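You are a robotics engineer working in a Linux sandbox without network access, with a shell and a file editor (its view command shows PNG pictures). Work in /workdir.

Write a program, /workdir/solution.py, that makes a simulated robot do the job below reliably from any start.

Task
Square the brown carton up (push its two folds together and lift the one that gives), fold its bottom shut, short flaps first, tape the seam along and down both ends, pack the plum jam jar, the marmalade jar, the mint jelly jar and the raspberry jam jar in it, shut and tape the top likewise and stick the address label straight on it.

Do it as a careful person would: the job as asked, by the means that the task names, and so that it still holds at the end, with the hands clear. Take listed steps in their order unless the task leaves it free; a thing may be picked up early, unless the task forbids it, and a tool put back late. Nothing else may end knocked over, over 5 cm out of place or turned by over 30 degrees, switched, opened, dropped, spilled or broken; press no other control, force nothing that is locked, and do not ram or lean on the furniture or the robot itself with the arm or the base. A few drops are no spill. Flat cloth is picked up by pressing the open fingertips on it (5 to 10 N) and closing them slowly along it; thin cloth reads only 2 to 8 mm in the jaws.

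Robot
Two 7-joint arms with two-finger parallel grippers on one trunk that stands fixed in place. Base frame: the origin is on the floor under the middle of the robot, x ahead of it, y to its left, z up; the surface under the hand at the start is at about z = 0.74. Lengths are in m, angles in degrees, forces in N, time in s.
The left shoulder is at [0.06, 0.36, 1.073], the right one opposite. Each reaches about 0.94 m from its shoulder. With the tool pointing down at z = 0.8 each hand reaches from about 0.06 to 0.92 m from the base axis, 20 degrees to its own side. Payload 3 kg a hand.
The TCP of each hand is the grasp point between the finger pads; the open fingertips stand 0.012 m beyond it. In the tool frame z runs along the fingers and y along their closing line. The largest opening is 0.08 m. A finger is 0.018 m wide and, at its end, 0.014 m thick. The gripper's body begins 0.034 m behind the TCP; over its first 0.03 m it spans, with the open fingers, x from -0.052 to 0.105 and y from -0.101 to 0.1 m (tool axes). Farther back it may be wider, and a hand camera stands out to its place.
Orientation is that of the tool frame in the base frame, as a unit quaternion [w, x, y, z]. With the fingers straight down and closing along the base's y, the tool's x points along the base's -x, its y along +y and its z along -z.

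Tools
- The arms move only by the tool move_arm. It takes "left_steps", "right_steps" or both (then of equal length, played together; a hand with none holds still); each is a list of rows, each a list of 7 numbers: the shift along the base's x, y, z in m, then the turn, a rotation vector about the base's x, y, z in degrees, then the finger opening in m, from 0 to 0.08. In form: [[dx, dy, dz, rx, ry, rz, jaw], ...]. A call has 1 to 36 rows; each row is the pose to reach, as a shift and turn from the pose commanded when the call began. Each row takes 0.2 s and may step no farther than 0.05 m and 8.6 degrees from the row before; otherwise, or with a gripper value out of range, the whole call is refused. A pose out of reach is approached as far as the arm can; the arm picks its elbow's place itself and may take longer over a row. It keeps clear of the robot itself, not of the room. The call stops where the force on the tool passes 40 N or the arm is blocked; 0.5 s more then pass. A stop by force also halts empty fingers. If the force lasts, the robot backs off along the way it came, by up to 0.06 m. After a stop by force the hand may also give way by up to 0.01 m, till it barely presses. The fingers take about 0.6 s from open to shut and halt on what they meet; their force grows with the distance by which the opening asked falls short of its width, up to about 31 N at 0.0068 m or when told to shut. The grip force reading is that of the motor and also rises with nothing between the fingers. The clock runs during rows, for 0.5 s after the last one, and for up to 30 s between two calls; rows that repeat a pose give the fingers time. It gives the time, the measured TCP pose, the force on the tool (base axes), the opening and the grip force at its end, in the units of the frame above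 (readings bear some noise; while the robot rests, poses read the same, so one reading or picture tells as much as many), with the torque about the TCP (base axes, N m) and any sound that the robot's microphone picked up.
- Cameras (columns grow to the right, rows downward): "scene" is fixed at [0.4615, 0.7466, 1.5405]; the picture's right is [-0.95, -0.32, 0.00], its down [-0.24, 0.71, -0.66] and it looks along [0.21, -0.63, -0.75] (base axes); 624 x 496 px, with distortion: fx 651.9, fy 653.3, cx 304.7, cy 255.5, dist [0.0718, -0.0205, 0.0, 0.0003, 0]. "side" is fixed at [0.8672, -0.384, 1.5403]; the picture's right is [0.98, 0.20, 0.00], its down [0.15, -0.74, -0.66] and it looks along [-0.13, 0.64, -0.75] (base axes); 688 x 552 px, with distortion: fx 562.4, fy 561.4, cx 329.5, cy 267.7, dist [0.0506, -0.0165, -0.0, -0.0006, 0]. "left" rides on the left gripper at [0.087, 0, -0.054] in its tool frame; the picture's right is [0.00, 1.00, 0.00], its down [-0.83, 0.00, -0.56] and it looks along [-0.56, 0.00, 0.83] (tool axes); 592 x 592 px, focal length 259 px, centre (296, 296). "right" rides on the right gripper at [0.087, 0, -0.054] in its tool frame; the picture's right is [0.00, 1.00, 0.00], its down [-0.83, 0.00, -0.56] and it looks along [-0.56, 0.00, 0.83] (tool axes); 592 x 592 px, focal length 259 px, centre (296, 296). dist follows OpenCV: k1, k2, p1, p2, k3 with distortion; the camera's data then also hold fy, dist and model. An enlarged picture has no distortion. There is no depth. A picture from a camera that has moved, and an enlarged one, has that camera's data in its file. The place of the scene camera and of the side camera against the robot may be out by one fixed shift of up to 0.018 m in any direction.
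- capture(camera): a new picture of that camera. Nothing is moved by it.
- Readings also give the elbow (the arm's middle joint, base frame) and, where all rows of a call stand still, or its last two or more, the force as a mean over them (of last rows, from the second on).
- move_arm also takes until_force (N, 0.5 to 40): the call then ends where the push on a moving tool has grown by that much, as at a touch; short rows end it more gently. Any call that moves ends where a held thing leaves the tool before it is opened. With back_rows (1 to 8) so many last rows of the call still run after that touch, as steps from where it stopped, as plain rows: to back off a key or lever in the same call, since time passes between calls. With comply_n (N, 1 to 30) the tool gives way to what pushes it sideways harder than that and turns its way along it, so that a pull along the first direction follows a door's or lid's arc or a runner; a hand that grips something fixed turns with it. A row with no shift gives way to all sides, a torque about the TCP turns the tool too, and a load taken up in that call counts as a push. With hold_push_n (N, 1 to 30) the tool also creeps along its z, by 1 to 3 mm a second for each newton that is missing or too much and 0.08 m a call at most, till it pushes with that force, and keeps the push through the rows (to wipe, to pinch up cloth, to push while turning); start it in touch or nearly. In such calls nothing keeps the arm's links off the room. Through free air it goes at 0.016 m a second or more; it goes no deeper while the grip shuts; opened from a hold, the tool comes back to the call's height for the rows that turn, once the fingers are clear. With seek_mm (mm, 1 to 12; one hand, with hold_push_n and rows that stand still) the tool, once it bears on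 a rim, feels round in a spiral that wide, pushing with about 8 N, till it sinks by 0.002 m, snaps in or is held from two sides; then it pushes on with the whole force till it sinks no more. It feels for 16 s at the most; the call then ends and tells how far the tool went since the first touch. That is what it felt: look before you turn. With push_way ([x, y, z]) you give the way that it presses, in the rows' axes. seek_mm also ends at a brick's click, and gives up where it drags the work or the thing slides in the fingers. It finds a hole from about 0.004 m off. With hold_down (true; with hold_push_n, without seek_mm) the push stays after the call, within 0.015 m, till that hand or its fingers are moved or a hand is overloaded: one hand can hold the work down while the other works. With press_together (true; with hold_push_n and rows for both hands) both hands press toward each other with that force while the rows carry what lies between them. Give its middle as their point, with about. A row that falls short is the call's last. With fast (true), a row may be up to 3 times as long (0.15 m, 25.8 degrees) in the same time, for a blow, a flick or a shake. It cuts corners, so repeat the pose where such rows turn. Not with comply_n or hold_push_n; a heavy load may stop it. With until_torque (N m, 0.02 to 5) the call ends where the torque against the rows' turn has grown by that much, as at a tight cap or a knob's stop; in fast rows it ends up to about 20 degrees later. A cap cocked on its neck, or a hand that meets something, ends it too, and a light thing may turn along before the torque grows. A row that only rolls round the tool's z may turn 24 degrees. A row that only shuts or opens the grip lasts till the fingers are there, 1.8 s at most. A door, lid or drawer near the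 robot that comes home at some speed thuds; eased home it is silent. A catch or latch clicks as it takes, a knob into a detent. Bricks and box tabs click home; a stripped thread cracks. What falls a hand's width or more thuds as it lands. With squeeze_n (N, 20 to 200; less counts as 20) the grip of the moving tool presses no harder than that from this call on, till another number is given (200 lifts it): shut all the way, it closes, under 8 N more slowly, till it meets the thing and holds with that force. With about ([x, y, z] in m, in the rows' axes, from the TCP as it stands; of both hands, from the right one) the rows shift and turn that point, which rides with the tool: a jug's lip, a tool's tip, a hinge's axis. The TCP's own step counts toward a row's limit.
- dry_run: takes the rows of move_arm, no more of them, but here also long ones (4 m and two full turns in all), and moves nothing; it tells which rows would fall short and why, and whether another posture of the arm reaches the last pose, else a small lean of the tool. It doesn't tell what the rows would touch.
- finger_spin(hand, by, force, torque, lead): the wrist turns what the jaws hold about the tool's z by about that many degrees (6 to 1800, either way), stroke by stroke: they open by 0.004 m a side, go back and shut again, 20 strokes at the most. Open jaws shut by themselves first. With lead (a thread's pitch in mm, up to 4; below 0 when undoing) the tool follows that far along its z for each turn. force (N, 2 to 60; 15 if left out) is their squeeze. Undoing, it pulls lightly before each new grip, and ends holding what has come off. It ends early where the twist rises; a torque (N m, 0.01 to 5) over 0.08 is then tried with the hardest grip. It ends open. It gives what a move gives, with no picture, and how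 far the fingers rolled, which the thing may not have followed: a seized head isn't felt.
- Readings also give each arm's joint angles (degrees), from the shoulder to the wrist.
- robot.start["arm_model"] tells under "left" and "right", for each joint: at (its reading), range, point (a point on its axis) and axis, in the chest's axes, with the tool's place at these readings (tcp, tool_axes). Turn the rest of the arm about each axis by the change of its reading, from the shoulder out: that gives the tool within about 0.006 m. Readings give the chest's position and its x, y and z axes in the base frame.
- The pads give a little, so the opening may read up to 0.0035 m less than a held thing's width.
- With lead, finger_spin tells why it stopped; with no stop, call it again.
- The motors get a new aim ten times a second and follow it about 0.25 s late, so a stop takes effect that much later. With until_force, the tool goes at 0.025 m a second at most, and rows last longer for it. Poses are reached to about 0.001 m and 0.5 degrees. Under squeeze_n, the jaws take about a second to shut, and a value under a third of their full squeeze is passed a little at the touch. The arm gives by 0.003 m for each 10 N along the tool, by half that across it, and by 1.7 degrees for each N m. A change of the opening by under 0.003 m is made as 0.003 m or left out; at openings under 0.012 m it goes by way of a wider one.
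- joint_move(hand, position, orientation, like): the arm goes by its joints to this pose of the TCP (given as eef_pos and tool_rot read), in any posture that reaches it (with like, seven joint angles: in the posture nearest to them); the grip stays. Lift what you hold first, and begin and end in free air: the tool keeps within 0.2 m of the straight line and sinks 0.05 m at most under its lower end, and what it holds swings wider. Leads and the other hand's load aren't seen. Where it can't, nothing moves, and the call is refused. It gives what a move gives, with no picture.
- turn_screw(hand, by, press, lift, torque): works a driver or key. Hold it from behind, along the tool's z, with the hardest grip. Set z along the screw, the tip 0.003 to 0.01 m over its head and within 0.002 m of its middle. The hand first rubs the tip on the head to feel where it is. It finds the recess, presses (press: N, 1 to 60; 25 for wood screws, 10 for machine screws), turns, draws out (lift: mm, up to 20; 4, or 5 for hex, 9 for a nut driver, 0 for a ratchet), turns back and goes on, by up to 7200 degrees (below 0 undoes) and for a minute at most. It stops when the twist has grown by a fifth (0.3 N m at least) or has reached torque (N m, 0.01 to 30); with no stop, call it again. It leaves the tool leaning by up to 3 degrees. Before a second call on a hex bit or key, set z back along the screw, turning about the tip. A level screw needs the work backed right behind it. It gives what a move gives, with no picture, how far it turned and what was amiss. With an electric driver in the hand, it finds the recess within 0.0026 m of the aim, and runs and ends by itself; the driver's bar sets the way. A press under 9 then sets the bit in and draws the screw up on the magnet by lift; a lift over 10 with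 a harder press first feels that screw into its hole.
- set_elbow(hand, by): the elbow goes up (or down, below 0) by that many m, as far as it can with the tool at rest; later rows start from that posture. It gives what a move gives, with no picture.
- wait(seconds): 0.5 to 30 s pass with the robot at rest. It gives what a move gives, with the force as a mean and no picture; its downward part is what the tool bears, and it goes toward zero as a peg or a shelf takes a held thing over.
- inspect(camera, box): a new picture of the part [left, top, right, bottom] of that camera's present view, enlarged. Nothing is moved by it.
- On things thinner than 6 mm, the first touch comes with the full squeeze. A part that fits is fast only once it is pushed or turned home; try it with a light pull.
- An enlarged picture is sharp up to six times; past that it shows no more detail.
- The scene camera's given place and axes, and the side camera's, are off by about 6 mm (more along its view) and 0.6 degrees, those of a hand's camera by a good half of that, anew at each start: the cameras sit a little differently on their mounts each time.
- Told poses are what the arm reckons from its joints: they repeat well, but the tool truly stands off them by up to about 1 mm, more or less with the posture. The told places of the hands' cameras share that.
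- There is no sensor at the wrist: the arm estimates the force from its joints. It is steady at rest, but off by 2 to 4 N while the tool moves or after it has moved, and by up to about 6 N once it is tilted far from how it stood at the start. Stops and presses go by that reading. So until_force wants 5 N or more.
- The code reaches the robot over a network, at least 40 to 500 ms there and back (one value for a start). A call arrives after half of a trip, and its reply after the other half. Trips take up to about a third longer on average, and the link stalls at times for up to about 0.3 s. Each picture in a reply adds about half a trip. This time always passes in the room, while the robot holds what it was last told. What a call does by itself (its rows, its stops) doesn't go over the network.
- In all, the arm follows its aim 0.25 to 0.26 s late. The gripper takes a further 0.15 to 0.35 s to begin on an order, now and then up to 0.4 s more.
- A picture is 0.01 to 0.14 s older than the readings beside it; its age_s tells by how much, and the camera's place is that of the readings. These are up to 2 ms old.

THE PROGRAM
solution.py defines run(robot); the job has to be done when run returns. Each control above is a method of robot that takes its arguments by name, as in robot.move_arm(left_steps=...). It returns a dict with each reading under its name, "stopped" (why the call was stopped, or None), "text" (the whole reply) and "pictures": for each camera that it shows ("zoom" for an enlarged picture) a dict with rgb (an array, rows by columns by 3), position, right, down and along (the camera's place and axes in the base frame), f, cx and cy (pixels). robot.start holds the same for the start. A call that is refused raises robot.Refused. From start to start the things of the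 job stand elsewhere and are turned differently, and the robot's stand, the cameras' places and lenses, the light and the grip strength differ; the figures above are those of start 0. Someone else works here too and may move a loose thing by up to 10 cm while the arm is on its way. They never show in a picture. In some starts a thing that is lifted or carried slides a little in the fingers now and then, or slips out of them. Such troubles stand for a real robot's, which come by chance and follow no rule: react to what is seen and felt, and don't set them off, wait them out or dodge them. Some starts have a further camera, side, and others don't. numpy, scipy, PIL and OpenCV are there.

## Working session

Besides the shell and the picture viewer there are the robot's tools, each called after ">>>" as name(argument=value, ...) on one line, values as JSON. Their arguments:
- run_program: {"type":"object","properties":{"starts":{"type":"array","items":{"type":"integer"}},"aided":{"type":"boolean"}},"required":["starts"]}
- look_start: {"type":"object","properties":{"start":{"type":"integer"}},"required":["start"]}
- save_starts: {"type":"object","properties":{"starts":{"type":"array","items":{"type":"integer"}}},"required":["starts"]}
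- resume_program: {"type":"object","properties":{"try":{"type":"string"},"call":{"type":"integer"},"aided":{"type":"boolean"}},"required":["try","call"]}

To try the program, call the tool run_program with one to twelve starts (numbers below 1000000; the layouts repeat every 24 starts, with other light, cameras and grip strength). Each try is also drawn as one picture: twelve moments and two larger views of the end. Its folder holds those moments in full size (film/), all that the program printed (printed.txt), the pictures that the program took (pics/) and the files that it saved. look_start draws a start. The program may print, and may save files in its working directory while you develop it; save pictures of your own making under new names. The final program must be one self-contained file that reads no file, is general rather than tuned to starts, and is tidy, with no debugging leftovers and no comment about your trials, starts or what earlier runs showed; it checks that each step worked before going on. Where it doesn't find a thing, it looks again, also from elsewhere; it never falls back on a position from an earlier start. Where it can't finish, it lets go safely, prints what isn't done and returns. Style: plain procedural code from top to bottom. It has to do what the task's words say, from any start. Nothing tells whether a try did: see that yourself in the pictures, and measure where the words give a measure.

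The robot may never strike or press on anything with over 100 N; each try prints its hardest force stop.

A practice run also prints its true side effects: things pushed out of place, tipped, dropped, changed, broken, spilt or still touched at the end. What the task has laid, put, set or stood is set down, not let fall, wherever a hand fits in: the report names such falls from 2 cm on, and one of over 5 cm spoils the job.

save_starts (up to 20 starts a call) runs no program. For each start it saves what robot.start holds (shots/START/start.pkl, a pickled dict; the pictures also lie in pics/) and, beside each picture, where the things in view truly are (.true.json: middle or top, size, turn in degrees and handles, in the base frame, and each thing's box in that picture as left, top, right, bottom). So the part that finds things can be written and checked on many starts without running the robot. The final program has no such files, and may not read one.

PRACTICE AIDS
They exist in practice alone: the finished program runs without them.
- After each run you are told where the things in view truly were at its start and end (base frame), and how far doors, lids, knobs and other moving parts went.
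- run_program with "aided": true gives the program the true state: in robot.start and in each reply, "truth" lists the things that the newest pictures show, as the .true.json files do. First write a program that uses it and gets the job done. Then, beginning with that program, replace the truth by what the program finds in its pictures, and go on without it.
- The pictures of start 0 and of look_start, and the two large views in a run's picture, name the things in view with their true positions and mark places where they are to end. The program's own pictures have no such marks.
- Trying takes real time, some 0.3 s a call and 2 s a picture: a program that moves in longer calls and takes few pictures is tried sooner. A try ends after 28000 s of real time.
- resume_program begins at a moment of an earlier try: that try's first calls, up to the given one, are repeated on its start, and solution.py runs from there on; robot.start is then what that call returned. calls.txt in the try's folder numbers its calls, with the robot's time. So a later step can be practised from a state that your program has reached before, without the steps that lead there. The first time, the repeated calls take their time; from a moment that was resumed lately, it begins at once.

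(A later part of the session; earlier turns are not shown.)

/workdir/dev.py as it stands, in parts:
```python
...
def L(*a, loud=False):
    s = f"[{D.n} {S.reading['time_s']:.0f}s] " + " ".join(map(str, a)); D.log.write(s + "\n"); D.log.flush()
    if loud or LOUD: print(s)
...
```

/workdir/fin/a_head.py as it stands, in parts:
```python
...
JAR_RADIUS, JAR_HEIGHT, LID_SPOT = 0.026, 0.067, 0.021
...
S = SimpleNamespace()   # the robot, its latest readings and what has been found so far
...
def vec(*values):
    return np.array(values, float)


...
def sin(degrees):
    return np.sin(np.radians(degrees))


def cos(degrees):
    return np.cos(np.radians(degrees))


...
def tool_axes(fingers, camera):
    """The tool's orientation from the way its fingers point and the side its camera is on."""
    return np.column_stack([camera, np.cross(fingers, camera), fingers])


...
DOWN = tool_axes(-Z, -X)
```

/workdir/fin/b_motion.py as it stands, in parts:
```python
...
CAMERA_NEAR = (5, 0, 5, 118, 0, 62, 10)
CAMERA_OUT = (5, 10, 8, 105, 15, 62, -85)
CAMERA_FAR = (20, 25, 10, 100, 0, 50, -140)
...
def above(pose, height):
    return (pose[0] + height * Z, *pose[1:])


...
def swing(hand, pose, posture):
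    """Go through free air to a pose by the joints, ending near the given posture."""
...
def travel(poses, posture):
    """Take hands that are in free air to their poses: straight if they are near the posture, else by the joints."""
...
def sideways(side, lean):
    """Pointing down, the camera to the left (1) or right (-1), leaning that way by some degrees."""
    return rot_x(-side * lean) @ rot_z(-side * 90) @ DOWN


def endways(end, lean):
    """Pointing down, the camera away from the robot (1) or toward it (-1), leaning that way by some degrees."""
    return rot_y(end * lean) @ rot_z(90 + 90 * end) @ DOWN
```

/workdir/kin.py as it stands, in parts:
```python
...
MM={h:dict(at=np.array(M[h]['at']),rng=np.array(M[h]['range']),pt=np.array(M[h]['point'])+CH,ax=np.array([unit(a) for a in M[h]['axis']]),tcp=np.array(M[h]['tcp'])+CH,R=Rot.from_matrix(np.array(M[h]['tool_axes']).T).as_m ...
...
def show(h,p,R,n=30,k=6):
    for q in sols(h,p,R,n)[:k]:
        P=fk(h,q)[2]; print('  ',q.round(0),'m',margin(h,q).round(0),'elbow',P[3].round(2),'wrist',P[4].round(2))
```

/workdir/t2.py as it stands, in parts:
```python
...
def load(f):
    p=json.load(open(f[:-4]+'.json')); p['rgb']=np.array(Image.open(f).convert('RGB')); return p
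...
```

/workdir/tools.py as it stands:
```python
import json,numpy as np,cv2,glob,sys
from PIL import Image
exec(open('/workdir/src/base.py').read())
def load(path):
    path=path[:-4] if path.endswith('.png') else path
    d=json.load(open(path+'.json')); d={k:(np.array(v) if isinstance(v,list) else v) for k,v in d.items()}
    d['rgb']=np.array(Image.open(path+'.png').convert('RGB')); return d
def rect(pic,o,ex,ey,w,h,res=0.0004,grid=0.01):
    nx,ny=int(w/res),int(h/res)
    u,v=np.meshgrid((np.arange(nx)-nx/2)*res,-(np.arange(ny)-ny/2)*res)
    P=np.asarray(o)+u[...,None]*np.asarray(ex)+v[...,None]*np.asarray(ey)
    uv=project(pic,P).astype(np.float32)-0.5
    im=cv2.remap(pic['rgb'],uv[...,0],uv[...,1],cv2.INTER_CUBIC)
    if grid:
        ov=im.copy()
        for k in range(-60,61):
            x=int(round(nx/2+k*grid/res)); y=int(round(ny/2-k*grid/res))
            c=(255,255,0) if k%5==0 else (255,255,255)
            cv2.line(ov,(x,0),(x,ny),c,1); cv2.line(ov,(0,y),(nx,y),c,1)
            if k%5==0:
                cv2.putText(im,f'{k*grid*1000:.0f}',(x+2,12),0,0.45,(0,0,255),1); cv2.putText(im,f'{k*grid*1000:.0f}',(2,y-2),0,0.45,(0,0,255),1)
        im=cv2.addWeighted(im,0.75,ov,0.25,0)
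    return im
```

```bash
cd /workdir && cat fin/c_vision.py fin/d_find.py
```

```text
# ---------------------------------------------------------------- pictures and model fitting

CLEAR_ROWS = 372    # below this row of a hand camera's picture the hand sees itself


def log_colours(rgb):
    """Per pixel: log(R/G), log(B/G) and log(G)."""
    red, green, blue = np.log(rgb.astype(np.float32) + 8).transpose(2, 0, 1)
    return np.dstack([red - green, blue - green, green])


def white_balance(picture):
    """The colour cast of a hand camera, read off the white body of its own gripper."""
    return np.median(log_colours(picture["rgb"][560:, 200:400]), axis=(0, 1)) * (1, 1, 0)


def make_view(hand, picture):
    rgb = cv2.GaussianBlur(picture["rgb"][:CLEAR_ROWS], (0, 0), 0.7)
    colours = log_colours(rgb) - S.tint[hand].astype(np.float32)
    colours[..., 2] -= np.median(colours[..., 2])
    view = SimpleNamespace(
        hand=hand, rgb=rgb.astype(np.float32), colours=colours,
        told_place=np.array(picture["position"]), focal=picture["f"], centre=vec(picture["cx"], picture["cy"]) - 0.5,
        told_axes=np.column_stack([picture["right"], picture["down"], picture["along"]]))
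    mount_camera(view, S.mount[hand])
    return view


def mount_camera(view, mount):
    """Correct the told pose of a view by the camera's shift and turn on its mount."""
    view.place = view.told_place + view.told_axes @ mount[:3]
    view.axes = view.told_axes @ Rotation.from_rotvec(mount[3:], degrees=True).as_matrix()


def project(view, points):
    local = (points - view.place) @ view.axes
    return local[..., :2] / np.maximum(local[..., 2:], 0.02) * view.focal + view.centre


def sample(image, pixels, outside=0.0):
    """Bilinear samples of an image at an array of (column, row) pairs."""
    return cv2.remap(image, pixels.astype(np.float32), None, cv2.INTER_LINEAR, borderValue=(outside,) * 3)


def in_picture(view, pixels, margin=0):
    rows, columns = view.rgb.shape[:2]
    return np.all((pixels >= margin) & (pixels <= vec(columns, rows) - 1 - margin), axis=-1)


def likeness(view, name):
    """How much each pixel looks like the named colour, or one of several, from 0 to 1."""
    if isinstance(name, tuple):
        return np.max([likeness(view, one) for one in name], axis=0)
    *ranges, tolerance = COLOURS[name]
    off = view.colours - np.clip(view.colours, *np.float32(ranges).T)
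    return 1 / (1 + (np.sum(off ** 2, axis=2) / np.float32(tolerance ** 2)) ** 2)


def silhouette(view, pieces):
    """The mask that a list of convex pieces covers in a view."""
    mask = np.zeros(view.rgb.shape[:2], np.uint8)
    for piece in project(view, pieces):
        hull = cv2.convexHull(np.clip(piece * 16, -30000, 30000).astype(np.int32))
        cv2.fillConvexPoly(mask, hull, 1, shift=4)
    return mask


def fit_region(views, model, start, steps, colour, cost=0.0, mask=silhouette):
    """Shift a model's parameters, in ever smaller steps, till it covers as much of a colour and as little else as it can.

    Gives the parameters and the pixels gained. cost: the pixels that a parameter has to gain for each unit that it moves.
    """
    gains = [2 * likeness(view, colour) - 1 for view in views]

    def score(values):
        pieces = model(values)
        covered = sum(cv2.sumElems(gain * mask(view, pieces))[0] for view, gain in zip(views, gains))
        return covered - np.sum(cost * np.abs(values - start))

    best = start = np.array(start, float)
    best_score = score(start)
    for scale in (1, 0.5, 0.25, 0.12):
        for _ in range(8):
            before = best_score
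            for change in np.diag(steps)[np.flatnonzero(steps)] * scale:
                for trial in (best + change, best - change):
                    trial_score = score(trial)
                    if trial_score > best_score:
                        best, best_score = trial, trial_score
                        break
            if best_score == before:
                break
    return best, best_score


def outline(view, pieces):
    """Points along the silhouette: weights on the pieces' corners, and the outward normal in the picture."""
    corners = project(view, pieces)
    count = corners.shape[1]
    weights, normals = [], []
    for number, piece in enumerate(corners):
        hull = cv2.convexHull(piece.astype(np.float32), returnPoints=False).ravel()
        for a, b in zip(hull, np.roll(hull, -1)):
            along = piece[b] - piece[a]
            length = np.linalg.norm(along) + 1e-9
            samples = int(np.clip(length / 5, 1, 60))
            share = (np.arange(samples) + 0.5) / samples
            weight = np.zeros((samples, corners.size // 2))
            weight[:, number * count + a], weight[:, number * count + b] = 1 - share, share
            weights.append(weight)
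            normals.append(np.tile(vec(along[1], -along[0]) / length, (samples, 1)))
    weights, normals = np.vstack(weights), np.vstack(normals)
    pixels = weights @ corners.reshape(-1, 2)
    covered = sample(silhouette(view, pieces).astype(np.float32), (pixels + 2.5 * normals)[None])[0] > 0.2
    keep = ~covered & in_picture(view, pixels, 4)
    return weights[keep], normals[keep], pixels[keep]


def find_edges(view, match, pixels, normals, reach):
    """Along each normal, where the matching colour ends (in pixels from the given point), and how clearly."""
    offsets = np.arange(-reach - 2, reach + 2.1, 0.5)
    line = pixels[:, None] + offsets[:, None] * normals[:, None]
    rgb, inside = sample(view.rgb, line), sample(match, line)
    change = np.linalg.norm(rgb[:, 5:-3] - rgb[:, 3:-5], axis=2) / (rgb[:, 4:-4].sum(axis=2) + 100)
    ends = np.clip(inside[:, :-8] - inside[:, 8:], 0, 1)
    offsets = offsets[4:-4]
    rows = np.arange(len(pixels))
    peak = np.argmax(ends * np.sqrt(change) / (1 + (offsets / reach) ** 2), axis=1)
    near = np.abs(offsets - offsets[peak, None]) <= 1.5
    weight = near * change ** 3 + 1e-12
    return (weight @ offsets) / weight.sum(axis=1), ends[rows, peak]


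def fit_edges(views, model, start, spread, colour, reaches=(8, 5, 3, 3)):
    """Fit a model's outline to the edges of a colour; gives the parameters and the share of the outline that was found.

    model(values, view) gives the pieces. spread says how far each parameter is expected to be off; 0 keeps it fixed.
    """
    start, spread = np.array(start, float), np.array(spread, float)
    values, free = start.copy(), np.flatnonzero(spread)
    matches = [likeness(view, colour) for view in views]
    for reach in reaches:
        slopes, gaps, clarity = [], [], []
        for view, match in zip(views, matches):
            weights, normals, pixels = outline(view, model(values, view))
            if len(pixels) == 0:
                continue
            gap, clear = find_edges(view, match, pixels, normals, reach)
            slope = []
            for change in np.diag(spread)[free]:
                pieces = model(values + 0.02 * change, view)
                moved = weights @ project(view, pieces).reshape(-1, 2)
                slope.append(np.sum((moved - pixels) * normals, axis=1) / 0.02)
            slopes.append(np.column_stack(slope))
            gaps.append(gap)
            clarity.append(clear)
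        if not gaps:
            return values, 0.0
        slopes, gaps, clarity = np.vstack(slopes), np.concatenate(gaps), np.concatenate(clarity)
        step, off = np.zeros(len(free)), (values - start)[free] / spread[free]
        for tolerance in (reach, reach / 2, reach / 4):
            weight = clarity * (clarity > 0.25) / (1 + ((gaps - slopes @ step) / tolerance) ** 2) / 4
            step = np.linalg.solve(slopes.T * weight @ slopes + np.eye(len(free)), slopes.T * weight @ gaps - off)
        values[free] += step * spread[free]
    return values, np.mean((clarity > 0.25) & (np.abs(gaps - slopes @ step) < 1.5))


def search(views, parts, turns=(0,), near=None, depth=1.0):
    """The place and turn on the table where flat, coloured parts (outline, height, colour, hollow) match best, and how well.

    It searches as far ahead as depth. With near, a disc (x, y, radius), only the places in it count.
    """
    cell, half = 0.004, 70
    xs, ys = np.arange(0.42, depth, cell), np.arange(-0.62, 0.66, cell)
    allowed = 1 if near is None else np.hypot(xs[:, None] - near[0], ys - near[1]) < near[2]
    maps = []
    for _, height, colour, _ in parts:
        grid = np.stack(np.broadcast_arrays(xs[:, None], ys, S.table + height), axis=-1)
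        maps.append(np.max([sample(likeness(view, colour), project(view, grid)) for view in views], axis=0))
    best = (0.0, 0.0, 0.0, 0.0)
    for turn in turns:
        score = allowed
        for (shape, _, _, hollow), plan in zip(parts, maps):
            kernel = np.zeros((2 * half + 1, 2 * half + 1), np.uint8)
            polygon = np.int32(16 * ((shape @ rot_z(turn)[:2, :2].T)[:, ::-1] / cell + half))
            if hollow:
                cv2.polylines(kernel, [polygon], True, 1, shift=4)
            else:
                cv2.fillPoly(kernel, [polygon], 1, shift=4)
            score = score * cv2.filter2D(plan, -1, kernel / np.float32(kernel.sum()), borderType=cv2.BORDER_CONSTANT)
        i, j = np.unravel_index(np.argmax(score), score.shape)
        best = max(best, (float(score[i, j]), xs[i], ys[j], turn))
    return vec(*best[1:]), best[0]


def circle(radius):
    angles = np.arange(0, 360, 15)
    return radius * np.column_stack([cos(angles), sin(angles)])


def rectangle(x0, x1, y0, y1):
    return np.array([[x0, y0], [x1, y0], [x1, y1], [x0, y1]])


def place_shape(shape, x, y, turn, z):
    return np.column_stack([shape, np.zeros(len(shape))]) @ rot_z(turn).T + (x, y, z)


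# ---------------------------------------------------------------- the shapes of the things

def lying_jar_pieces(place):
    """The glass and the lid of a jar that lies on its side; its turn is the way that the lid faces."""
    end = JAR_HEIGHT / 2
    pieces = np.array([[(x, *point) for point in circle(radius) for x in ends]
                       for radius, ends in ((JAR_RADIUS, (-end, end - 0.015)), (JAR_RADIUS - 0.001, (end - 0.012, end)))])
    return pieces @ rot_z(place[2]).T + (*place[:2], S.table + JAR_RADIUS)


def gun_axes(lie, turn):
    roll, pitch = GUN_LIES[lie]
    return rot_z(turn) @ rot_y(-pitch) @ rot_x(roll)


def gun_pieces(lie, place):
    """The gun's roll, its handle, the tape that runs to its roller and its side plate, with the roll's middle over a place."""
    tape = np.array([(0.03, 0.043), ROLLER[:2], (ROLLER[0] + 0.012, ROLLER[1])])
    parts = ((circle(ROLL_RADIUS), 0.01, ROLL_TOP), (rectangle(*HANDLE_ENDS, *HANDLE_SIDES), 0.013, HANDLE_TOP),
             (tape, 0.01, ROLL_TOP), (GUN_PLATE, 0.0, CARD))
    pieces = np.array([np.resize([(*point, z - ROLL_MIDDLE) for point in shape for z in heights], (48, 3))
                       for shape, *heights in parts]) @ gun_axes(lie, place[2]).T
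    return pieces + (*place[:2], S.table - pieces[..., 2].min())


def gun_silhouette(view, pieces):
    """The gun's coloured parts, less what its side plate hides of them."""
    low, high = pieces[-1, :2]
    mask = silhouette(view, pieces[:-1])
    return mask & ~silhouette(view, pieces[-1:]) if (view.place - low) @ (high - low) < 0 else mask


def carton_pieces(attitude, values, other_end=0.0):
    """The carton's walls and flaps as boxes of eight corners.

    attitude: "lying" on a long wall, "standing" with its tube upright, or "on end" on a short wall.
    values: x, y, turn, the angle between the walls, and how far the far, near, left and right flaps are folded in.
    other_end: how far the four flaps of the tube's other end are folded in.
    """
    x, y, turn, angle = values[:4]
    along, across, tube = {
        "lying": (-Y, vec(0, -cos(angle), sin(angle)), -X),
        "standing": (X, vec(cos(angle), sin(angle), 0), Z),
        "on end": (vec(0, cos(angle), sin(angle)), Y, -X),
    }[attitude]
    walls = ((LONG * along, SHORT * across, INSET), (-LONG * along, SHORT * across, INSET),
             (SHORT * across, LONG * along, 0), (-SHORT * across, LONG * along, 0))
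    boxes = []
    for (offset, width, inset), fold in zip(walls, values[4:8]):
        side = unit(width)
        out = unit(offset - side * (offset @ side))
        half = WALL / 2 - inset
        boxes.append((offset / 2 - half * tube, width, 2 * half * tube, CARD * out))
        for end, bend in ((1, fold), (-1, other_end)):
            thickness = CARD * (cos(bend) * out + end * sin(bend) * tube)
            boxes.append(((offset + CARD * out - thickness) / 2 + end * half * tube, width - 2 * FLAP_GAP * side,
                          FLAP * (end * cos(bend) * tube - sin(bend) * out), thickness))
    shares = np.array([(1, a, b, c) for a in (-0.5, 0.5) for b in (0, 1) for c in (0, 1)])
    pieces = shares @ np.array(boxes)
    if attitude == "lying":
        pieces = pieces + SHORT / 2 * across
    return pieces @ rot_z(turn).T + (x, y, S.table - pieces[..., 2].min())


# ---------------------------------------------------------------- finding the things

def look(hand):
    return make_view(hand, S.robot.capture(camera=hand)["pictures"][hand])


def overviews(hands=HANDS):
    """Pictures of the table from above, taken from another place each time that more are asked for."""
    for x, y, z in ((0.04, 0.24, 0.36), (0.12, 0.36, 0.34), (0.0, 0.17, 0.44)):
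        withdraw(*hands)
        travel({hand: (vec(S.edge + x, SIDE[hand] * y, S.table + z), DOWN, 0.08) for hand in hands}, CAMERA_NEAR)
        yield [look(hand) for hand in hands]


def see_edge(views):
    """How far ahead the table begins."""
    xs, ys = np.arange(0.35, 0.75, 0.002), np.arange(-0.5, 0.5, 0.01)
    grid = np.stack(np.broadcast_arrays(xs[:, None], ys, S.table), axis=-1)
    plan = np.max([sample(likeness(view, "table"), project(view, grid)) for view in views], axis=0).mean(axis=1)
    rise = plan[6:] - plan[:-6]
    return xs[np.argmax(rise) + 3] if rise.max() > 0.3 else None


def see_flat_carton(views):
    half = WALL / 2 + FLAP
    place, score = search(views, [(rectangle(-half, half, -LONG / 2 - SHORT, LONG / 2), 0.01, "card", False)],
                          range(-60, 61, 5))
    return vec(*place, FLAT_ANGLE, 0, 0, 0, 0) if score > 0.8 else None


def see_jar(views, name, floor=0.0, near=None):
    """The middle of a jar that stands on the table, or so much higher."""
    height = floor + JAR_HEIGHT
    place, score = search(views, [(circle(LID_SPOT - 0.004), height, name, False),
                                  (circle(LID_SPOT + 0.003), height, "gold", True)], near=near)
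    if score < 0.3:
        return None

    def model(values, view):
        return place_shape(circle(LID_SPOT), *values, 0, S.table + height)[None]

    place, found = fit_edges(views, model, place[:2], [0.005, 0.005], name)
    return place if found > 0.6 else None


def see_lying_jar(views, name):
    """The middle of a jar that lies on its side, and the way that its lid faces."""
    glass, height = name + "'s glass", 1.5 * JAR_RADIUS
    place, score = search(views, [(rectangle(-0.032, 0.018, -0.022, 0.022), height, glass, False),
                                  (rectangle(-0.028, 0.016, -0.018, 0.018), height, (glass, "paper"), False),
                                  (rectangle(0.023, 0.032, -0.018, 0.018), height, "gold", False)],
                          range(-180, 180, 10), (S.edge + 0.1, 0.3, 0.37))
    return fit_region(views, lying_jar_pieces, place, [0.002, 0.002, 4], (glass, "paper", "gold"))[0] if score > 0.15 else None


def see_gun(views):
    """The middle of the tape gun's roll, and the gun's turn."""
    handle = rectangle(*HANDLE_ENDS, *HANDLE_SIDES)
    place, score = search(views, [(circle(HUB_RADIUS - 0.004), ROLL_TOP, "red", False),
                                  (circle(ROLL_RADIUS - 0.008), ROLL_TOP, "roll", True),
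                                  (handle, HANDLE_TOP, "red", False)], range(-90, 91, 3))
    if score < 0.3:
        return None

    def model(values, view):
        bar = np.vstack([place_shape(handle, *values, S.table + z) for z in (HANDLE_TOP, HANDLE_TOP - 0.028)])
        return np.stack([place_shape(circle(HUB_RADIUS), *values, S.table + ROLL_TOP), np.tile(bar, (3, 1))])

    place, found = fit_edges(views, model, place, [0.005, 0.005, 3], "red")
    return place if found > 0.55 else None


def see_fallen_gun(views):
    """How the tape gun lies, whichever way up it is, and its place."""
    colours, fits = ("red", "roll"), []
    for lie in GUN_LIES:
        parts = []
        for piece, colour in zip(gun_pieces(lie, (0, 0, 0)), (colours, "red")):
            plan = cv2.convexHull(np.float32(piece[:, :2]))[:, 0]
            parts.append((0.8 * plan + 0.2 * plan.mean(axis=0), piece[:, 2].mean() - S.table + 0.015, colour, False))
        place, score = search(views, parts, range(-180, 180, 6), depth=1.16)
        if score > 0.15:
            fits.append(place)
    fits = [(lie, *fit_region(views, lambda values: gun_pieces(lie, values), place, [0.016, 0.016, 8], colours,
                              mask=gun_silhouette)) for place in fits for lie in GUN_LIES]
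    lie, place, gain = max(fits, key=lambda fit: fit[2], default=(None, None, 0))
    return (lie, place) if gain > 500 else None


def fit_label(views, place, z):
    def model(values, view):
        return place_shape(rectangle(-LABEL_LENGTH / 2, LABEL_LENGTH / 2, -LABEL_WIDTH / 2, LABEL_WIDTH / 2), *values, z)[None]

    place, found = fit_edges(views, model, place, [0.005, 0.005, 5], "paper")
    return place if found > 0.55 else None


def see_label(views):
    """The middle of the label on its feeder, and its turn; its x runs from the free end to the feeder."""
    x, y = LABEL_LENGTH / 2, LABEL_WIDTH / 2
    place, score = search(views, [(rectangle(-x, x, -y, y), FEEDER_HEIGHT, "paper", False),
                                  (rectangle(x + 0.004, x + 0.02, -y, y), FEEDER_HEIGHT, "feeder", False),
                                  (rectangle(0, x, y + 0.003, y + 0.011), FEEDER_HEIGHT, "feeder", False),
                                  (rectangle(0, x, -y - 0.011, -y - 0.003), FEEDER_HEIGHT, "feeder", False)],
                          range(-90, 91, 5))
    return fit_label(views, place, S.table + FEEDER_HEIGHT) if score > 0.15 else None


def find(name, see, hands=HANDS):
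    """Look for a thing from one place after another."""
    for views in overviews(hands):
        place = see(views)
        if place is not None:
            return place
    raise Failed(f"the {name} is nowhere to be seen")


def survey():
    """Find everything that the job needs."""
    seekers = {"table's edge": see_edge, "carton": see_flat_carton, "tape gun": see_gun, "label": see_label}
    seekers.update({name: lambda views, name=name: see_jar(views, name) for name in JARS})
    S.places = {}
    for views in overviews():
        for name, see in seekers.items():
            place = S.places[name] if name in S.places else see(views)
            if place is not None:
                S.places[name] = place
        if len(S.places) == len(seekers):
            S.edge, S.carton = S.places.pop("table's edge"), S.places.pop("carton")
            return
    raise Failed("not found: " + ", ".join(sorted(seekers.keys() - S.places.keys())))


def side_views(x, y, rise=0.0):
    """A picture of a place from each side."""
    withdraw(*HANDS)
    travel({hand: (vec(x, y + side * 0.19, S.table + 0.36 + rise), sideways(side, 18), 0.08)
            for hand, side in SIDE.items()}, CAMERA_OUT)
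    return [look(hand) for hand in HANDS]


def fit_carton(views, guess):
    """The carton's parameters near a guess, and the share of its outline that was found."""
    def model(values, view=None):
        return carton_pieces(S.attitude, values, S.other_end)

    loose = np.ones(4) if S.attitude == "standing" else np.zeros(4)
    values, _ = fit_region(views, model, guess, [0.02, 0.02, 8, 0, 0, 0, 0, 0], "card")
    values, _ = fit_region(views, model, values, [0.008, 0.008, 4, 8, *(40 * loose)], "card", vec(0, 0, 0, 0, 4, 4, 4, 4))
    return fit_edges(views, model, values, [0.005, 0.005, 3, 3, *(6 + 4 * loose)], "card")


def find_carton():
    """Measure the carton afresh, starting from how it is expected to be."""
    for shift, rise in ((0, 0), (0, 0.05), (-0.06, 0.08)):
        x, y = S.carton[:2]
        views = side_views(min(x, S.edge + 0.14) + shift, y - (0.06 if S.attitude == "lying" else 0), rise)
        values, found = fit_carton(views, S.carton)
        if found > (0.45 if S.attitude == "lying" else 0.6):
            S.carton = values
            return views
        if found > 0.25:
            S.carton[:2] = values[:2]
    raise Failed("the carton does not look as it should")


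def calibrate():
    """Work out how each camera sits on its hand, from pictures of the flat carton with the hand turned several ways."""
    def model(values, view):
        first = 8 + 6 * HANDS.index(view.hand)
        mount_camera(view, values[first:first + 6])
        return carton_pieces("lying", values)[3:9]

    for _ in range(3):
        views = find_carton()
        x, y = S.carton[0], S.carton[1] - 0.07
        for ahead, height, turn, posture in ((0.07, 0.27, -165, CAMERA_FAR), (0.0, 0.25, -60, CAMERA_OUT),
                                             (0.0, 0.30, 15, CAMERA_NEAR)):
            travel({hand: (vec(x + ahead, y + side * 0.17, S.table + height), rot_z(side * turn) @ DOWN)
                    for hand, side in SIDE.items()}, posture)
            views += [look(hand) for hand in HANDS]
        values, found = fit_edges(views, model, [*S.carton[:3], FLAT_ANGLE, 0, 0, 0, 0, *np.zeros(12)],
                                  [0.01, 0.01, 5, 0, 0, 0, 0, 0] + 2 * [0.003, 0.003, 0.003, 0.3, 0.3, 0.3],
                                  "card", (8, 5, 3, 3, 3))
        if found > 0.8:
            S.mount = {"left": values[8:14], "right": values[14:]}
            S.carton = values[:8]
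            return
    raise Failed("the pictures of the flat carton do not agree")
```

```bash
cd /workdir && cat dev.py kin.py build.py; ls runs | tail -8; tail -30 runs/106_start12/log.txt | cut -c1-260
```

```text
# ======== development layer
import pickle, sys, copy
np.set_printoptions(precision=3, suppress=True, linewidth=160)
D = SimpleNamespace(truth={}, last={}, n=0, views=[], log=open("log.txt", "w"), fits=[], states={}, pics=0, step=0)
def L(*a, loud=False):
    s = f"[{D.n} {S.reading['time_s']:.0f}s] " + " ".join(map(str, a)); D.log.write(s + "\n"); D.log.flush()
    if loud or LOUD: print(s)
class Spy:
    def __init__(s, r): s.r = r; s.Refused = r.Refused; s.start = r.start
    def __getattr__(s, n):
        def f(**k):
            if D.n not in D.states: snapshot(D.step)
            try: r = getattr(s.r, n)(**k)
            except s.r.Refused as e: D.n += 1; L("REFUSED", n, str(e)[:150], loud=True); raise
            D.n += 1
            if r.get("truth"):
                for t in r["truth"]:
                    o = D.truth.get(t["name"])
                    if o and "centre" in t and "centre" in o and ("jar" in t["name"] or "gun" in t["name"] or t["name"] in("brown carton","address label")) and np.linalg.norm(np.subtract(t["centre"], o["centre"])) > 0.015: L("   moved", t["name"], o["centre"], o.get("yaw"), "->", t["centre"], t.get("yaw"), t.get("tilt"))
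                    D.truth[t["name"]] = t
                D.last.update({t["name"]: t for t in r["truth"]})
            if n in ("move_arm", "joint_move"):
                D.last = {t["name"]: t for t in r.get("truth") or []}
                fr = sys._getframe(1)
                while fr.f_code.co_name in ("move", "move_hand", "move_both", "set_jaws", "swing", "travel", "both", "withdraw", "park"): fr = fr.f_back
                extra = [l[:170] for l in r["text"].split("\n") if not l.startswith(("time_s", "left_", "right_", "chest", "left joints", "right joints"))]
                hs = [h for h in HANDS if h + "_steps" in k or k.get("hand") == h]
                L(f"{fr.f_code.co_name}:{fr.f_lineno}", *[f"{h[0]}{np.array(r[h+'_eef_pos'])} F{np.round(r[h+'_force']).astype(int)} w{r[h+'_width']:.4f}" + (f" g{r[h+'_finger_force']:.0f}" if r[h+'_finger_force'] > 5 else "") + (f" q{np.round(r[h+'_joint angles']).astype(int)}" if n == "joint_move" else "") for h in hs], *extra)
                for l in extra:
                    if "out of reach" in l or ("stopped" in l and "as was asked" not in l): print(f"[{D.n}] {fr.f_code.co_name}:{fr.f_lineno}", l.replace(", approached as far as the arm can", "")[:140])
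            return r
        return f
_look, _fit_carton, _calibrate, _feel, _see_gun, _see_jar, _see_label, _fit_label = look, fit_carton, calibrate, feel_table, see_gun, see_jar, see_label, fit_label
def true_carton():
    t = D.last.get("brown carton"); s = ""
    if t:
        c = np.array(t["centre"]); s = f"T{c} y{t['yaw']} t{t['tilt']} "
        i = D.last.get("brown carton inside")
        if i: s += f"in{i['top']} "
    return s + " ".join("".join(w[0] for w in n.split()[2:]) + f"={t['now']:.0f}" for n, t in sorted(D.last.items()) if "now" in t and "carton" in n)
def fit_carton(views, guess):
    v, q = _fit_carton(views, guess)
    D.fits.append(dict(n=D.n, attitude=S.attitude, other=S.other_end, guess=np.array(guess), fit=v.copy(), q=q, truth=dict(D.last), pics=[w.pic for w in views], hands=[w.hand for w in views], mount=dict(S.mount), table=S.table))
    L("FIT", S.attitude, v[:2], v[2:].round(0), round(q, 2), true_carton()); return v, q
def look(hand):
    v = _look(hand); D.pics += 1; v.pic = D.n; return v
def calibrate(): _calibrate(); L("CAL", S.mount, S.table, S.edge)
def see_gun(v):
    p = _see_gun(v); t = D.truth.get("red tape gun")
    L("GUN", p, t and p is not None and ((rot_z(-t["yaw"]) @ (vec(*p[:2], 0) - t["centre"]))[:2] * 1000).round(1), t and t["yaw"]); return p
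_see_fallen = see_fallen_gun
def see_fallen_gun(v):
    p = _see_fallen(v); t = D.truth.get("red tape gun"); L("FALLEN", p, t and (t["centre"], t["yaw"], t["tilt"]), loud=True); return p
def see_jar(v, n, *a):
    p = _see_jar(v, n, *a); t = D.truth.get(n); L("JAR", n, p, t and (t["centre"], t["tilt"])); return p
_lying = see_lying_jar
def see_lying_jar(v, n):
    p = _lying(v, n); t = D.truth.get(n); L('LYING', n, p, t and (t['centre'], t['yaw'], t['tilt']), loud=True); return p
def fit_label(*a):
    p = _fit_label(*a); t = D.truth.get("address label"); L("LABEL", p, t and (t["centre"], t["yaw"] + 90, t["tilt"])); return p
_succeeds, _tape_shows = succeeds, tape_shows
def succeeds(name, step):
    D.step = [n for n, _ in STEPS].index(name); snapshot(D.step); L("=====", name); return _succeeds(name, step)
def tape_shows(view, spots):
    origin, frame = top_frame()
    points = np.array([[(x, y, z) for y in np.linspace(-0.06, 0.06, 21)] for x, z in spots])
    colours = sample(view.colours, project(view, origin + points @ frame.T)); o = colours[..., 0] - colours[..., 1]
    r = _tape_shows(view, spots); L("TAPE", r, (np.median(o[:, 8:13], axis=1) - np.minimum(o[:, :3].mean(axis=1), o[:, -3:].mean(axis=1))).round(2), "slide", round(S.gun_slide, 4)); return r
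def snapshot(name):
    D.states[D.n] = (name, copy.deepcopy({k: v for k, v in vars(S).items() if k not in ("robot", "reading")}))
def run(robot):
    spy = Spy(robot); steps = STEPS
    if RESUME:
        D.n, k, state = RESUME[0], RESUME[1], pickle.loads(bytes.fromhex(RESUME[2]))
        S.strips, S.gun_home, S.gun_slide, S.packed = 0, None, 0.0, []
        S.work_spot, S.gun_astray, S.lying = vec(0.648, 0.04, -7), False, {}
        vars(S).update(state); S.robot = spy; S.reading = robot.start if "left_eef_pos" in robot.start else robot.wait(seconds=0.5); steps = STEPS[k:]
    else: begin(spy)
    def wrap(name, f):
        pass
    steps = [s for s in steps if [n for n, _ in STEPS].index(s[0]) < UPTO]
    try: experiment() if "experiment" in globals() else work(steps)
    finally:
        pickle.dump((D.fits, D.states, S.tint), open("dev.pkl", "wb")); L("END", loud=True)
def zoom(c, P, half):
    pic = S.robot.capture(camera=c)["pictures"][c]; v = np.array(P) - pic["position"]; z = v @ pic["along"]
    u, w, r = v @ pic["right"] / z * pic["f"] + pic["cx"], v @ pic["down"] / z * pic["f"] + pic["cy"], half / z * pic["f"]
    H, W = pic["rgb"].shape[:2]
    S.robot.inspect(camera=c, box=[int(max(0, u - r)), int(max(0, w - r)), int(min(W, u + r)), int(min(H, w + r))])
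import pickle,numpy as np
from tools import *
M=pickle.load(open('/workdir/shots/17/start.pkl','rb'))['arm_model']
CH=A(0,0,1.073)
def _rm(a,t):
    K=np.array([[0,-a[2],a[1]],[a[2],0,-a[0]],[-a[1],a[0],0]]); return np.eye(3)+np.sin(t)*K+(1-np.cos(t))*K@K
MM={h:dict(at=np.array(M[h]['at']),rng=np.array(M[h]['range']),pt=np.array(M[h]['point'])+CH,ax=np.array([unit(a) for a in M[h]['axis']]),tcp=np.array(M[h]['tcp'])+CH,R=Rot.from_matrix(np.array(M[h]['tool_axes']).T).as_matrix()) for h in M}
def fk(h,q):
    m=MM[h]; R=np.eye(3); t=np.zeros(3); P=[];X=[]
    for i in range(7):
        p=R@m['pt'][i]+t; a=R@m['ax'][i]; P.append(p); X.append(a)
        Q=_rm(a,np.radians(q[i]-m['at'][i])); R=Q@R; t=Q@(t-p)+p
    return R@m['tcp']+t,R@m['R'],np.array(P),np.array(X)
def ik(h,p,R,q,iters=60,centre=0.0):
    m=MM[h]; q=np.array(q,float); mid=m['rng'].mean(1); half=(m['rng'][:,1]-m['rng'][:,0])/2
    for it in range(iters):
        pp,RR,P,X=fk(h,q)
        e=np.r_[p-pp,0.3*Rot.from_matrix(R@RR.T).as_rotvec()]
        if np.linalg.norm(e)<1e-4 and (centre==0 or it>iters//2): break
        J=np.vstack([np.cross(X,pp-P).T,0.3*X.T])
        Ji=J.T@np.linalg.inv(J@J.T+1e-4*np.eye(6))
        d=np.degrees(Ji@e)
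        if centre and it<iters//2:
            u=(q-mid)/half; d+=(np.eye(7)-Ji@J)@(-centre*u**5*10)
        s=np.abs(d).max(); d*=min(1,12/s) if s>0 else 1
        q=np.clip(q+d,m['rng'][:,0],m['rng'][:,1])
    pp,RR,P,X=fk(h,q)
    return q,np.linalg.norm(np.r_[p-pp,0.3*Rot.from_matrix(R@RR.T).as_rotvec()])
def margin(h,q): r=MM[h]['rng']; return np.minimum(q-r[:,0],r[:,1]-q).min()
def sols(h,p,R,n=30,seed=0):
    rg=np.random.default_rng(seed); r=MM[h]['rng']; out=[]
    for k in range(n):
        q=rg.uniform(r[:,0],r[:,1])*0.8; q[3]=rg.uniform(50,150)
        q,e=ik(h,p,R,q,80,1.0)
        if e<1e-3 and not any(np.abs(q-o).max()<20 for o in out): out.append(q)
    out.sort(key=lambda q:-margin(h,q))
    return out
def show(h,p,R,n=30,k=6):
    for q in sols(h,p,R,n)[:k]:
        P=fk(h,q)[2]; print('  ',q.round(0),'m',margin(h,q).round(0),'elbow',P[3].round(2),'wrist',P[4].round(2))
"""build.py [final] [upto=N] [resume=RUN:CALL] [loud]"""
import sys,glob,pickle,py_compile
a=dict((x.split('=')+[1])[:2] for x in sys.argv[1:])
src=''.join(open(f).read() for f in sorted(glob.glob('/workdir/fin/*.py')))
if 'final' not in a:
    res=None
    if 'resume' in a:
        r,n=a['resume'].split(':'); st=pickle.load(open(f'/workdir/runs/{r}/dev.pkl','rb'))[1]
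        k,s=st[max(c for c in st if c<=int(n))]; res=(int(n),k,pickle.dumps(s).hex())
    src+=open('/workdir/dev.py').read()+f"\nLOUD={'loud' in a}\nUPTO={a.get('upto',99)}\nRESUME={res!r}\n"
    if 'extra' in a: src+=open(a['extra']).read()
open('/workdir/solution.py','w').write(src); py_compile.compile('/workdir/solution.py',doraise=True); print('built',src.count('\n'))
101_start10
102_start10
103_start12
103_start3
104_start12
104_start3
105_start12
106_start12
[300 613s] ===== packing the jars
[301 613s] pack_jar:1612 r[ 0.639 -0.236  1.101] F[ 0 -1  1] w0.0800
[302 615s] look_at_jar:1517 l[0.742 0.36  0.977] F[-1 -1  1] w0.0700
[303 620s] look_at_jar:1519 l[0.741 0.36  0.868] F[-1  0  0] w0.0700
[304 621s] JAR raspberry jam jar None ([0.789, 0.383, 0.765], 91)
[305 621s] overviews:545 l[0.74  0.36  1.008] F[ 0 -1  0] w0.0700
[306 623s] overviews:545 l[0.644 0.36  1.1  ] F[ 0 -1  0] w0.0700
[307 624s] overviews:546 l[0.574 0.24  1.1  ] F[ 1 -1  2] w0.0800
[308 626s] JAR raspberry jam jar None ([0.789, 0.383, 0.765], 91)
[309 626s] overviews:546 l[0.654 0.36  1.081] F[-1 -2 -1] w0.0800
[310 628s] JAR raspberry jam jar None ([0.789, 0.383, 0.765], 91)
[311 628s] overviews:545 l[0.644 0.36  1.1  ] F[ 0 -1  0] w0.0800
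[312 630s] overviews:546 l[0.534 0.17  1.18 ] F[0 0 0] w0.0800
[313 632s] JAR raspberry jam jar None ([0.789, 0.383, 0.765], 91)
[313 632s] LYING raspberry jam jar [ 0.793  0.384 20.   ] ([0.789, 0.383, 0.765], -74.0, 91)
[314 632s] hover:1258 r[ 0.455 -0.461  1.1  ] F[ 1  0 -1] w0.0800
[315 636s] hover:1260 l[0.782 0.38  1.04 ] F[-1 -2  1] w0.0800 q[  -7   34    7   74   -4   72 -159]
[316 642s] hover:1260 l[0.78 0.38 1.04] F[ 0 -2  2] w0.0740
[317 643s] stand_jar_up:1568 l[0.781 0.38  0.839] F[-1  0  1] w0.0740
[318 645s] stand_jar_up:1569 l[0.781 0.38  0.78 ] F[-2  0  5] w0.0740
[319 648s] close_on_jar:1555 l[0.781 0.38  0.78 ] F[ 0 -1  2] w0.0510 g39
[320 650s]    moved raspberry jam jar [0.789, 0.382, 0.765] -73.0 -> [0.788, 0.382, 0.964] -73.0 91
[320 650s] stand_jar_up:1571 l[0.78  0.38  0.978] F[ 0 -1 -2] w0.0510 g40
[321 652s] REFUSED joint_move it found no way there; nothing moved
[321 652s] False
[321 652s] END
```

```bash
cd /workdir && cat > k1.py <<'E'
from kin import *
def rz(a): a=np.radians(a); return np.array([[np.cos(a),-np.sin(a),0],[np.sin(a),np.cos(a),0],[0,0,1]])
def ry(a): a=np.radians(a); return np.array([[np.cos(a),0,np.sin(a)],[0,1,0],[-np.sin(a),0,np.cos(a)]])
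X,Y,Z=np.eye(3)
def ta(f,c): return np.column_stack([c,np.cross(f,c),f])
print(MM['left']['rng'])
for y in (0.25,0.33,0.45):
  for yaw in (-40,-20,0,20,40):
    print(y,yaw); show('left',np.array([0.568,y,0.78]),rz(yaw)@ta(X,Z),24,3)
E
python3 k1.py; python3 - <<'E'
import json,glob
for s in range(0,18):
    f=glob.glob(f'/workdir/shots/{s}/pics/*scene*.true.json') or glob.glob(f'/workdir/shots/{s}/*scene*.true.json')
    if not f: continue
    t=json.load(open(f[0])); t=t if isinstance(t,list) else t.get('things',t)
    print(s,[(x['name'][:5],[round(v,2) for v in x['centre'][:2]]) for x in t if 'jar' in x['name'] and 'centre' in x or 'label' in x['name'] and 'centre' in x])
E
```

```text
[[-164.  164.]
 [ -99.   99.]
 [-164.  164.]
 [   6.  174.]
 [-164.  164.]
 [ -33.  179.]
 [-209.  119.]]
0.25 -40
   [-55.  59.  42. 135. 117.  60. -19.] m 39.0 elbow [0.28 0.58 1.18] wrist [0.43 0.41 0.86]
   [-31.  46.  22. 137. 126.  78. -10.] m 37.0 elbow [0.32 0.48 1.24] wrist [0.42 0.39 0.87]
   [ 109.  -76. -126.  133.  109.   41.  -27.] m 23.0 elbow [0.23 0.64 1.1 ] wrist [0.44 0.41 0.86]
0.25 -20
   [-58.  66.  44. 140. 137.  70. -39.] m 27.0 elbow [0.27 0.59 1.15] wrist [0.39 0.37 0.85]
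   [ 109.  -79. -130.  138.  131.   58.  -49.] m 20.0 elbow [0.23 0.64 1.08] wrist [0.4  0.38 0.84]
   [ -93.  -77.  133.  142. -145.   81.   54.] m 19.0 elbow [0.14 0.04 1.09] wrist [0.35 0.25 0.83]
0.25 0
   [  81.   62.  -43.  139. -134.   68.   34.] m 30.0 elbow [0.17 0.07 1.17] wrist [0.36 0.2  0.85]
   [ -91.  -71.  132.  138. -130.   60.   40.] m 28.0 elbow [0.13 0.04 1.12] wrist [0.36 0.19 0.85]
   [  54.   47.  -25.  142. -146.   84.   18.] m 18.0 elbow [0.25 0.15 1.24] wrist [0.36 0.22 0.86]
0.25 20
   [  80.   59.  -42.  133. -111.   58.   15.] m 40.0 elbow [0.17 0.07 1.18] wrist [0.38 0.16 0.86]
   [ -90.  -69.  130.  132. -106.   46.   19.] m 30.0 elbow [0.12 0.05 1.14] wrist [0.38 0.15 0.86]
   [  10.   44.   17.  138. -139.   99.   -8.] m 25.0 elbow [0.33 0.29 1.24] wrist [0.37 0.19 0.87]
0.25 40
   [ 54.  48. -18. 127. -97.  76.  -5.] m 47.0 elbow [0.25 0.14 1.23] wrist [0.4  0.12 0.87]
   [   3.   51.   28.  129. -121.  107.  -14.] m 43.0 elbow [0.35 0.3  1.22] wrist [0.4  0.13 0.87]
   [ 78.  59. -41. 127. -84.  56.  -5.] m 40.0 elbow [0.17 0.07 1.18] wrist [0.4  0.12 0.87]
0.33 -40
   [-63.  57.  40. 134. 106.  59. -11.] m 40.0 elbow [0.24 0.6  1.19] wrist [0.42 0.48 0.87]
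   [-33.  44.  14. 136. 118.  81.  -4.] m 38.0 elbow [0.3  0.49 1.24] wrist [0.41 0.47 0.87]
   [ 100.  -74. -126.  133.   95.   39.  -15.] m 25.0 elbow [0.18 0.66 1.11] wrist [0.42 0.48 0.86]
0.33 -20
   [-65.  60.  42. 140. 129.  67. -30.] m 34.0 elbow [0.24 0.61 1.18] wrist [0.39 0.44 0.86]
   [-44.  48.  27. 142. 138.  81. -18.] m 26.0 elbow [0.29 0.53 1.23] wrist [0.38 0.43 0.86]
   [ 100.  -76. -129.  137.  123.   51.  -40.] m 23.0 elbow [0.18 0.66 1.1 ] wrist [0.39 0.45 0.85]
0.33 0
   [  76.   68.  -45.  142. -139.   74.   43.] m 25.0 elbow [0.19 0.07 1.14] wrist [0.36 0.27 0.84]
   [-70.  72.  45. 143. 144.  79. -49.] m 20.0 elbow [0.22 0.64 1.11] wrist [0.36 0.4  0.84]
   [ 101.  -82. -132.  142.  138.   72.  -57.] m 17.0 elbow [0.18 0.66 1.07] wrist [0.36 0.4  0.83]
0.33 20
   [  74.   61.  -43.  137. -121.   61.   25.] m 37.0 elbow [0.2  0.08 1.17] wrist [0.39 0.22 0.86]
   [  29.   42.   -9.  141. -138.   88.    6.] m 26.0 elbow [0.3  0.24 1.25] wrist [0.38 0.25 0.87]
   [   4.   42.   11.  143. -148.   98.   -4.] m 16.0 elbow [0.33 0.33 1.25] wrist [0.37 0.27 0.87]
0.33 40
   [  51.   48.  -24.  132. -105.   73.    2.] m 42.0 elbow [0.26 0.16 1.23] wrist [0.41 0.19 0.87]
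   [  19.   43.    5.  134. -118.   92.   -4.] m 40.0 elbow [0.32 0.26 1.25] wrist [0.41 0.2  0.87]
   [ 72.  59. -42. 131. -95.  55.   5.] m 40.0 elbow [0.2  0.09 1.18] wrist [0.41 0.19 0.87]
0.45 -40
   [-38.  45.   6. 129. 105.  84.   5.] m 45.0 elbow [0.29 0.53 1.24] wrist [0.4  0.58 0.87]
   [-72.  55.  37. 128.  90.  60.   3.] m 44.0 elbow [0.2  0.63 1.2 ] wrist [0.41 0.58 0.87]
   [  90.  -72. -127.  129.   74.   40.    5.] m 27.0 elbow [0.12 0.68 1.12] wrist [0.4  0.58 0.87]
0.45 -20
   [-73.  56.  38. 135. 116.  63. -16.] m 39.0 elbow [0.19 0.63 1.2 ] wrist [0.38 0.54 0.86]
   [-43.  44.  13. 137. 127.  83.  -6.] m 37.0 elbow [0.27 0.53 1.25] wrist [0.38 0.53 0.87]
   [  88.  -73. -128.  133.  107.   43.  -24.] m 26.0 elbow [0.11 0.68 1.12] wrist [0.39 0.55 0.86]
0.45 0
   [-77.  62.  42. 140. 136.  71. -34.] m 28.0 elbow [0.18 0.65 1.17] wrist [0.36 0.5  0.85]
   [  88.  -76. -130.  138.  130.   58.  -45.] m 23.0 elbow [0.11 0.68 1.1 ] wrist [0.36 0.51 0.84]
   [  64.   78.  -47.  142. -146.   84.   55.] m 18.0 elbow [0.25 0.1  1.08] wrist [0.36 0.38 0.83]
0.45 20
   [  62.   66.  -45.  140. -134.   67.   38.] m 30.0 elbow [0.26 0.11 1.15] wrist [0.39 0.33 0.85]
   [  35.   48.  -28.  143. -147.   84.   21.] m 17.0 elbow [0.32 0.23 1.23] wrist [0.38 0.35 0.86]
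   [-83.  77.  47. 143. 147.  85. -54.] m 17.0 elbow [0.16 0.67 1.09] wrist [0.35 0.45 0.83]
0.45 40
   [  60.   61.  -44.  134. -113.   56.   19.] m 38.0 elbow [0.26 0.12 1.17] wrist [0.43 0.3  0.86]
   [  16.   43.   -7.  138. -130.   86.    3.] m 34.0 elbow [0.33 0.3  1.25] wrist [0.41 0.31 0.87]
   [ -18.   45.   20.  140. -144.  101.  -10.] m 20.0 elbow [0.33 0.42 1.24] wrist [0.4  0.33 0.87]
0 [('plum ', [0.62, 0.32]), ('marma', [0.6, 0.4]), ('mint ', [0.71, 0.29]), ('raspb', [0.72, 0.44]), ('addre', [0.83, 0.37])]
1 [('plum ', [0.61, 0.31]), ('marma', [0.59, 0.45]), ('mint ', [0.71, 0.3]), ('raspb', [0.69, 0.44]), ('addre', [0.83, 0.43])]
2 [('plum ', [0.6, 0.31]), ('marma', [0.62, 0.4]), ('mint ', [0.69, 0.28]), ('raspb', [0.71, 0.39]), ('addre', [0.81, 0.35])]
3 [('plum ', [0.62, 0.31]), ('marma', [0.61, 0.4]), ('mint ', [0.71, 0.31]), ('raspb', [0.69, 0.45]), ('addre', [0.82, 0.39])]
4 [('plum ', [0.61, 0.32]), ('marma', [0.61, 0.41]), ('mint ', [0.71, 0.28]), ('raspb', [0.72, 0.43]), ('addre', [0.82, 0.39])]
5 [('plum ', [0.6, 0.28]), ('marma', [0.61, 0.4]), ('mint ', [0.72, 0.29]), ('raspb', [0.72, 0.41]), ('addre', [0.84, 0.38])]
6 [('plum ', [0.6, 0.32]), ('marma', [0.6, 0.41]), ('mint ', [0.71, 0.31]), ('raspb', [0.72, 0.41]), ('addre', [0.83, 0.33])]
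7 [('plum ', [0.61, 0.32]), ('marma', [0.62, 0.42]), ('mint ', [0.73, 0.31]), ('raspb', [0.73, 0.44]), ('addre', [0.84, 0.3])]
8 [('plum ', [0.6, 0.33]), ('marma', [0.62, 0.44]), ('mint ', [0.69, 0.3]), ('raspb', [0.7, 0.42]), ('addre', [0.82, 0.36])]
9 [('plum ', [0.6, 0.28]), ('marma', [0.6, 0.44]), ('mint ', [0.72, 0.28]), ('raspb', [0.69, 0.4]), ('addre', [0.83, 0.36])]
10 [('plum ', [0.61, 0.31]), ('marma', [0.6, 0.4]), ('mint ', [0.69, 0.31]), ('raspb', [0.71, 0.41]), ('addre', [0.82, 0.33])]
11 [('plum ', [0.62, 0.31]), ('marma', [0.6, 0.45]), ('mint ', [0.71, 0.3]), ('raspb', [0.69, 0.43]), ('addre', [0.85, 0.34])]
12 [('plum ', [0.61, 0.33]), ('marma', [0.61, 0.41]), ('mint ', [0.69, 0.29]), ('raspb', [0.73, 0.37]), ('addre', [0.86, 0.36])]
13 [('plum ', [0.59, 0.28]), ('marma', [0.61, 0.43]), ('mint ', [0.68, 0.28]), ('raspb', [0.71, 0.44]), ('addre', [0.82, 0.34])]
14 [('plum ', [0.6, 0.28]), ('marma', [0.61, 0.41]), ('mint ', [0.69, 0.32]), ('raspb', [0.69, 0.44]), ('addre', [0.86, 0.32])]
15 [('plum ', [0.61, 0.3]), ('marma', [0.61, 0.45]), ('mint ', [0.72, 0.31]), ('raspb', [0.72, 0.4]), ('addre', [0.86, 0.34])]
16 [('plum ', [0.59, 0.3]), ('marma', [0.59, 0.43]), ('mint ', [0.71, 0.31]), ('raspb', [0.68, 0.44]), ('addre', [0.84, 0.39])]
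17 [('plum ', [0.61, 0.32]), ('marma', [0.61, 0.41]), ('mint ', [0.7, 0.32]), ('raspb', [0.7, 0.41]), ('addre', [0.81, 0.37])]
```

```bash
cd /workdir && cat > x2.py <<'E'
def experiment():
    along = -0.012
    for y, post in ((0.28, (80, 63, -43, 140, -135, 69, 36)), (0.45, (-77, 62, 42, 140, 136, 71, -34)), (0.33, (-70, 72, 45, 143, 144, 79, -49))):
        level = vec(S.edge + 0.028, y, S.table + JAR_HEIGHT / 2 + along), tool_axes(X, Z)
        for name, via, p in (("out", sideways(1, 0), CAMERA_OUT), ("near", DOWN, CAMERA_NEAR), ("far", endways(1, 0), CAMERA_FAR)):
            try:
                travel({"left": (level[0] + 0.28 * Z, via)}, p)
                swing("left", above(level, 0.16), post)
                L("OK", y, name, np.round(S.reading["left_joint angles"]), S.reading["left_width"], loud=True)
                swing("left", (level[0] + 0.28 * Z, via), p)
            except Failed as f: L("NO", y, name, f, loud=True)
E
python3 build.py resume=106_start12:320 extra=x2.py
```

```text
built 1906
```

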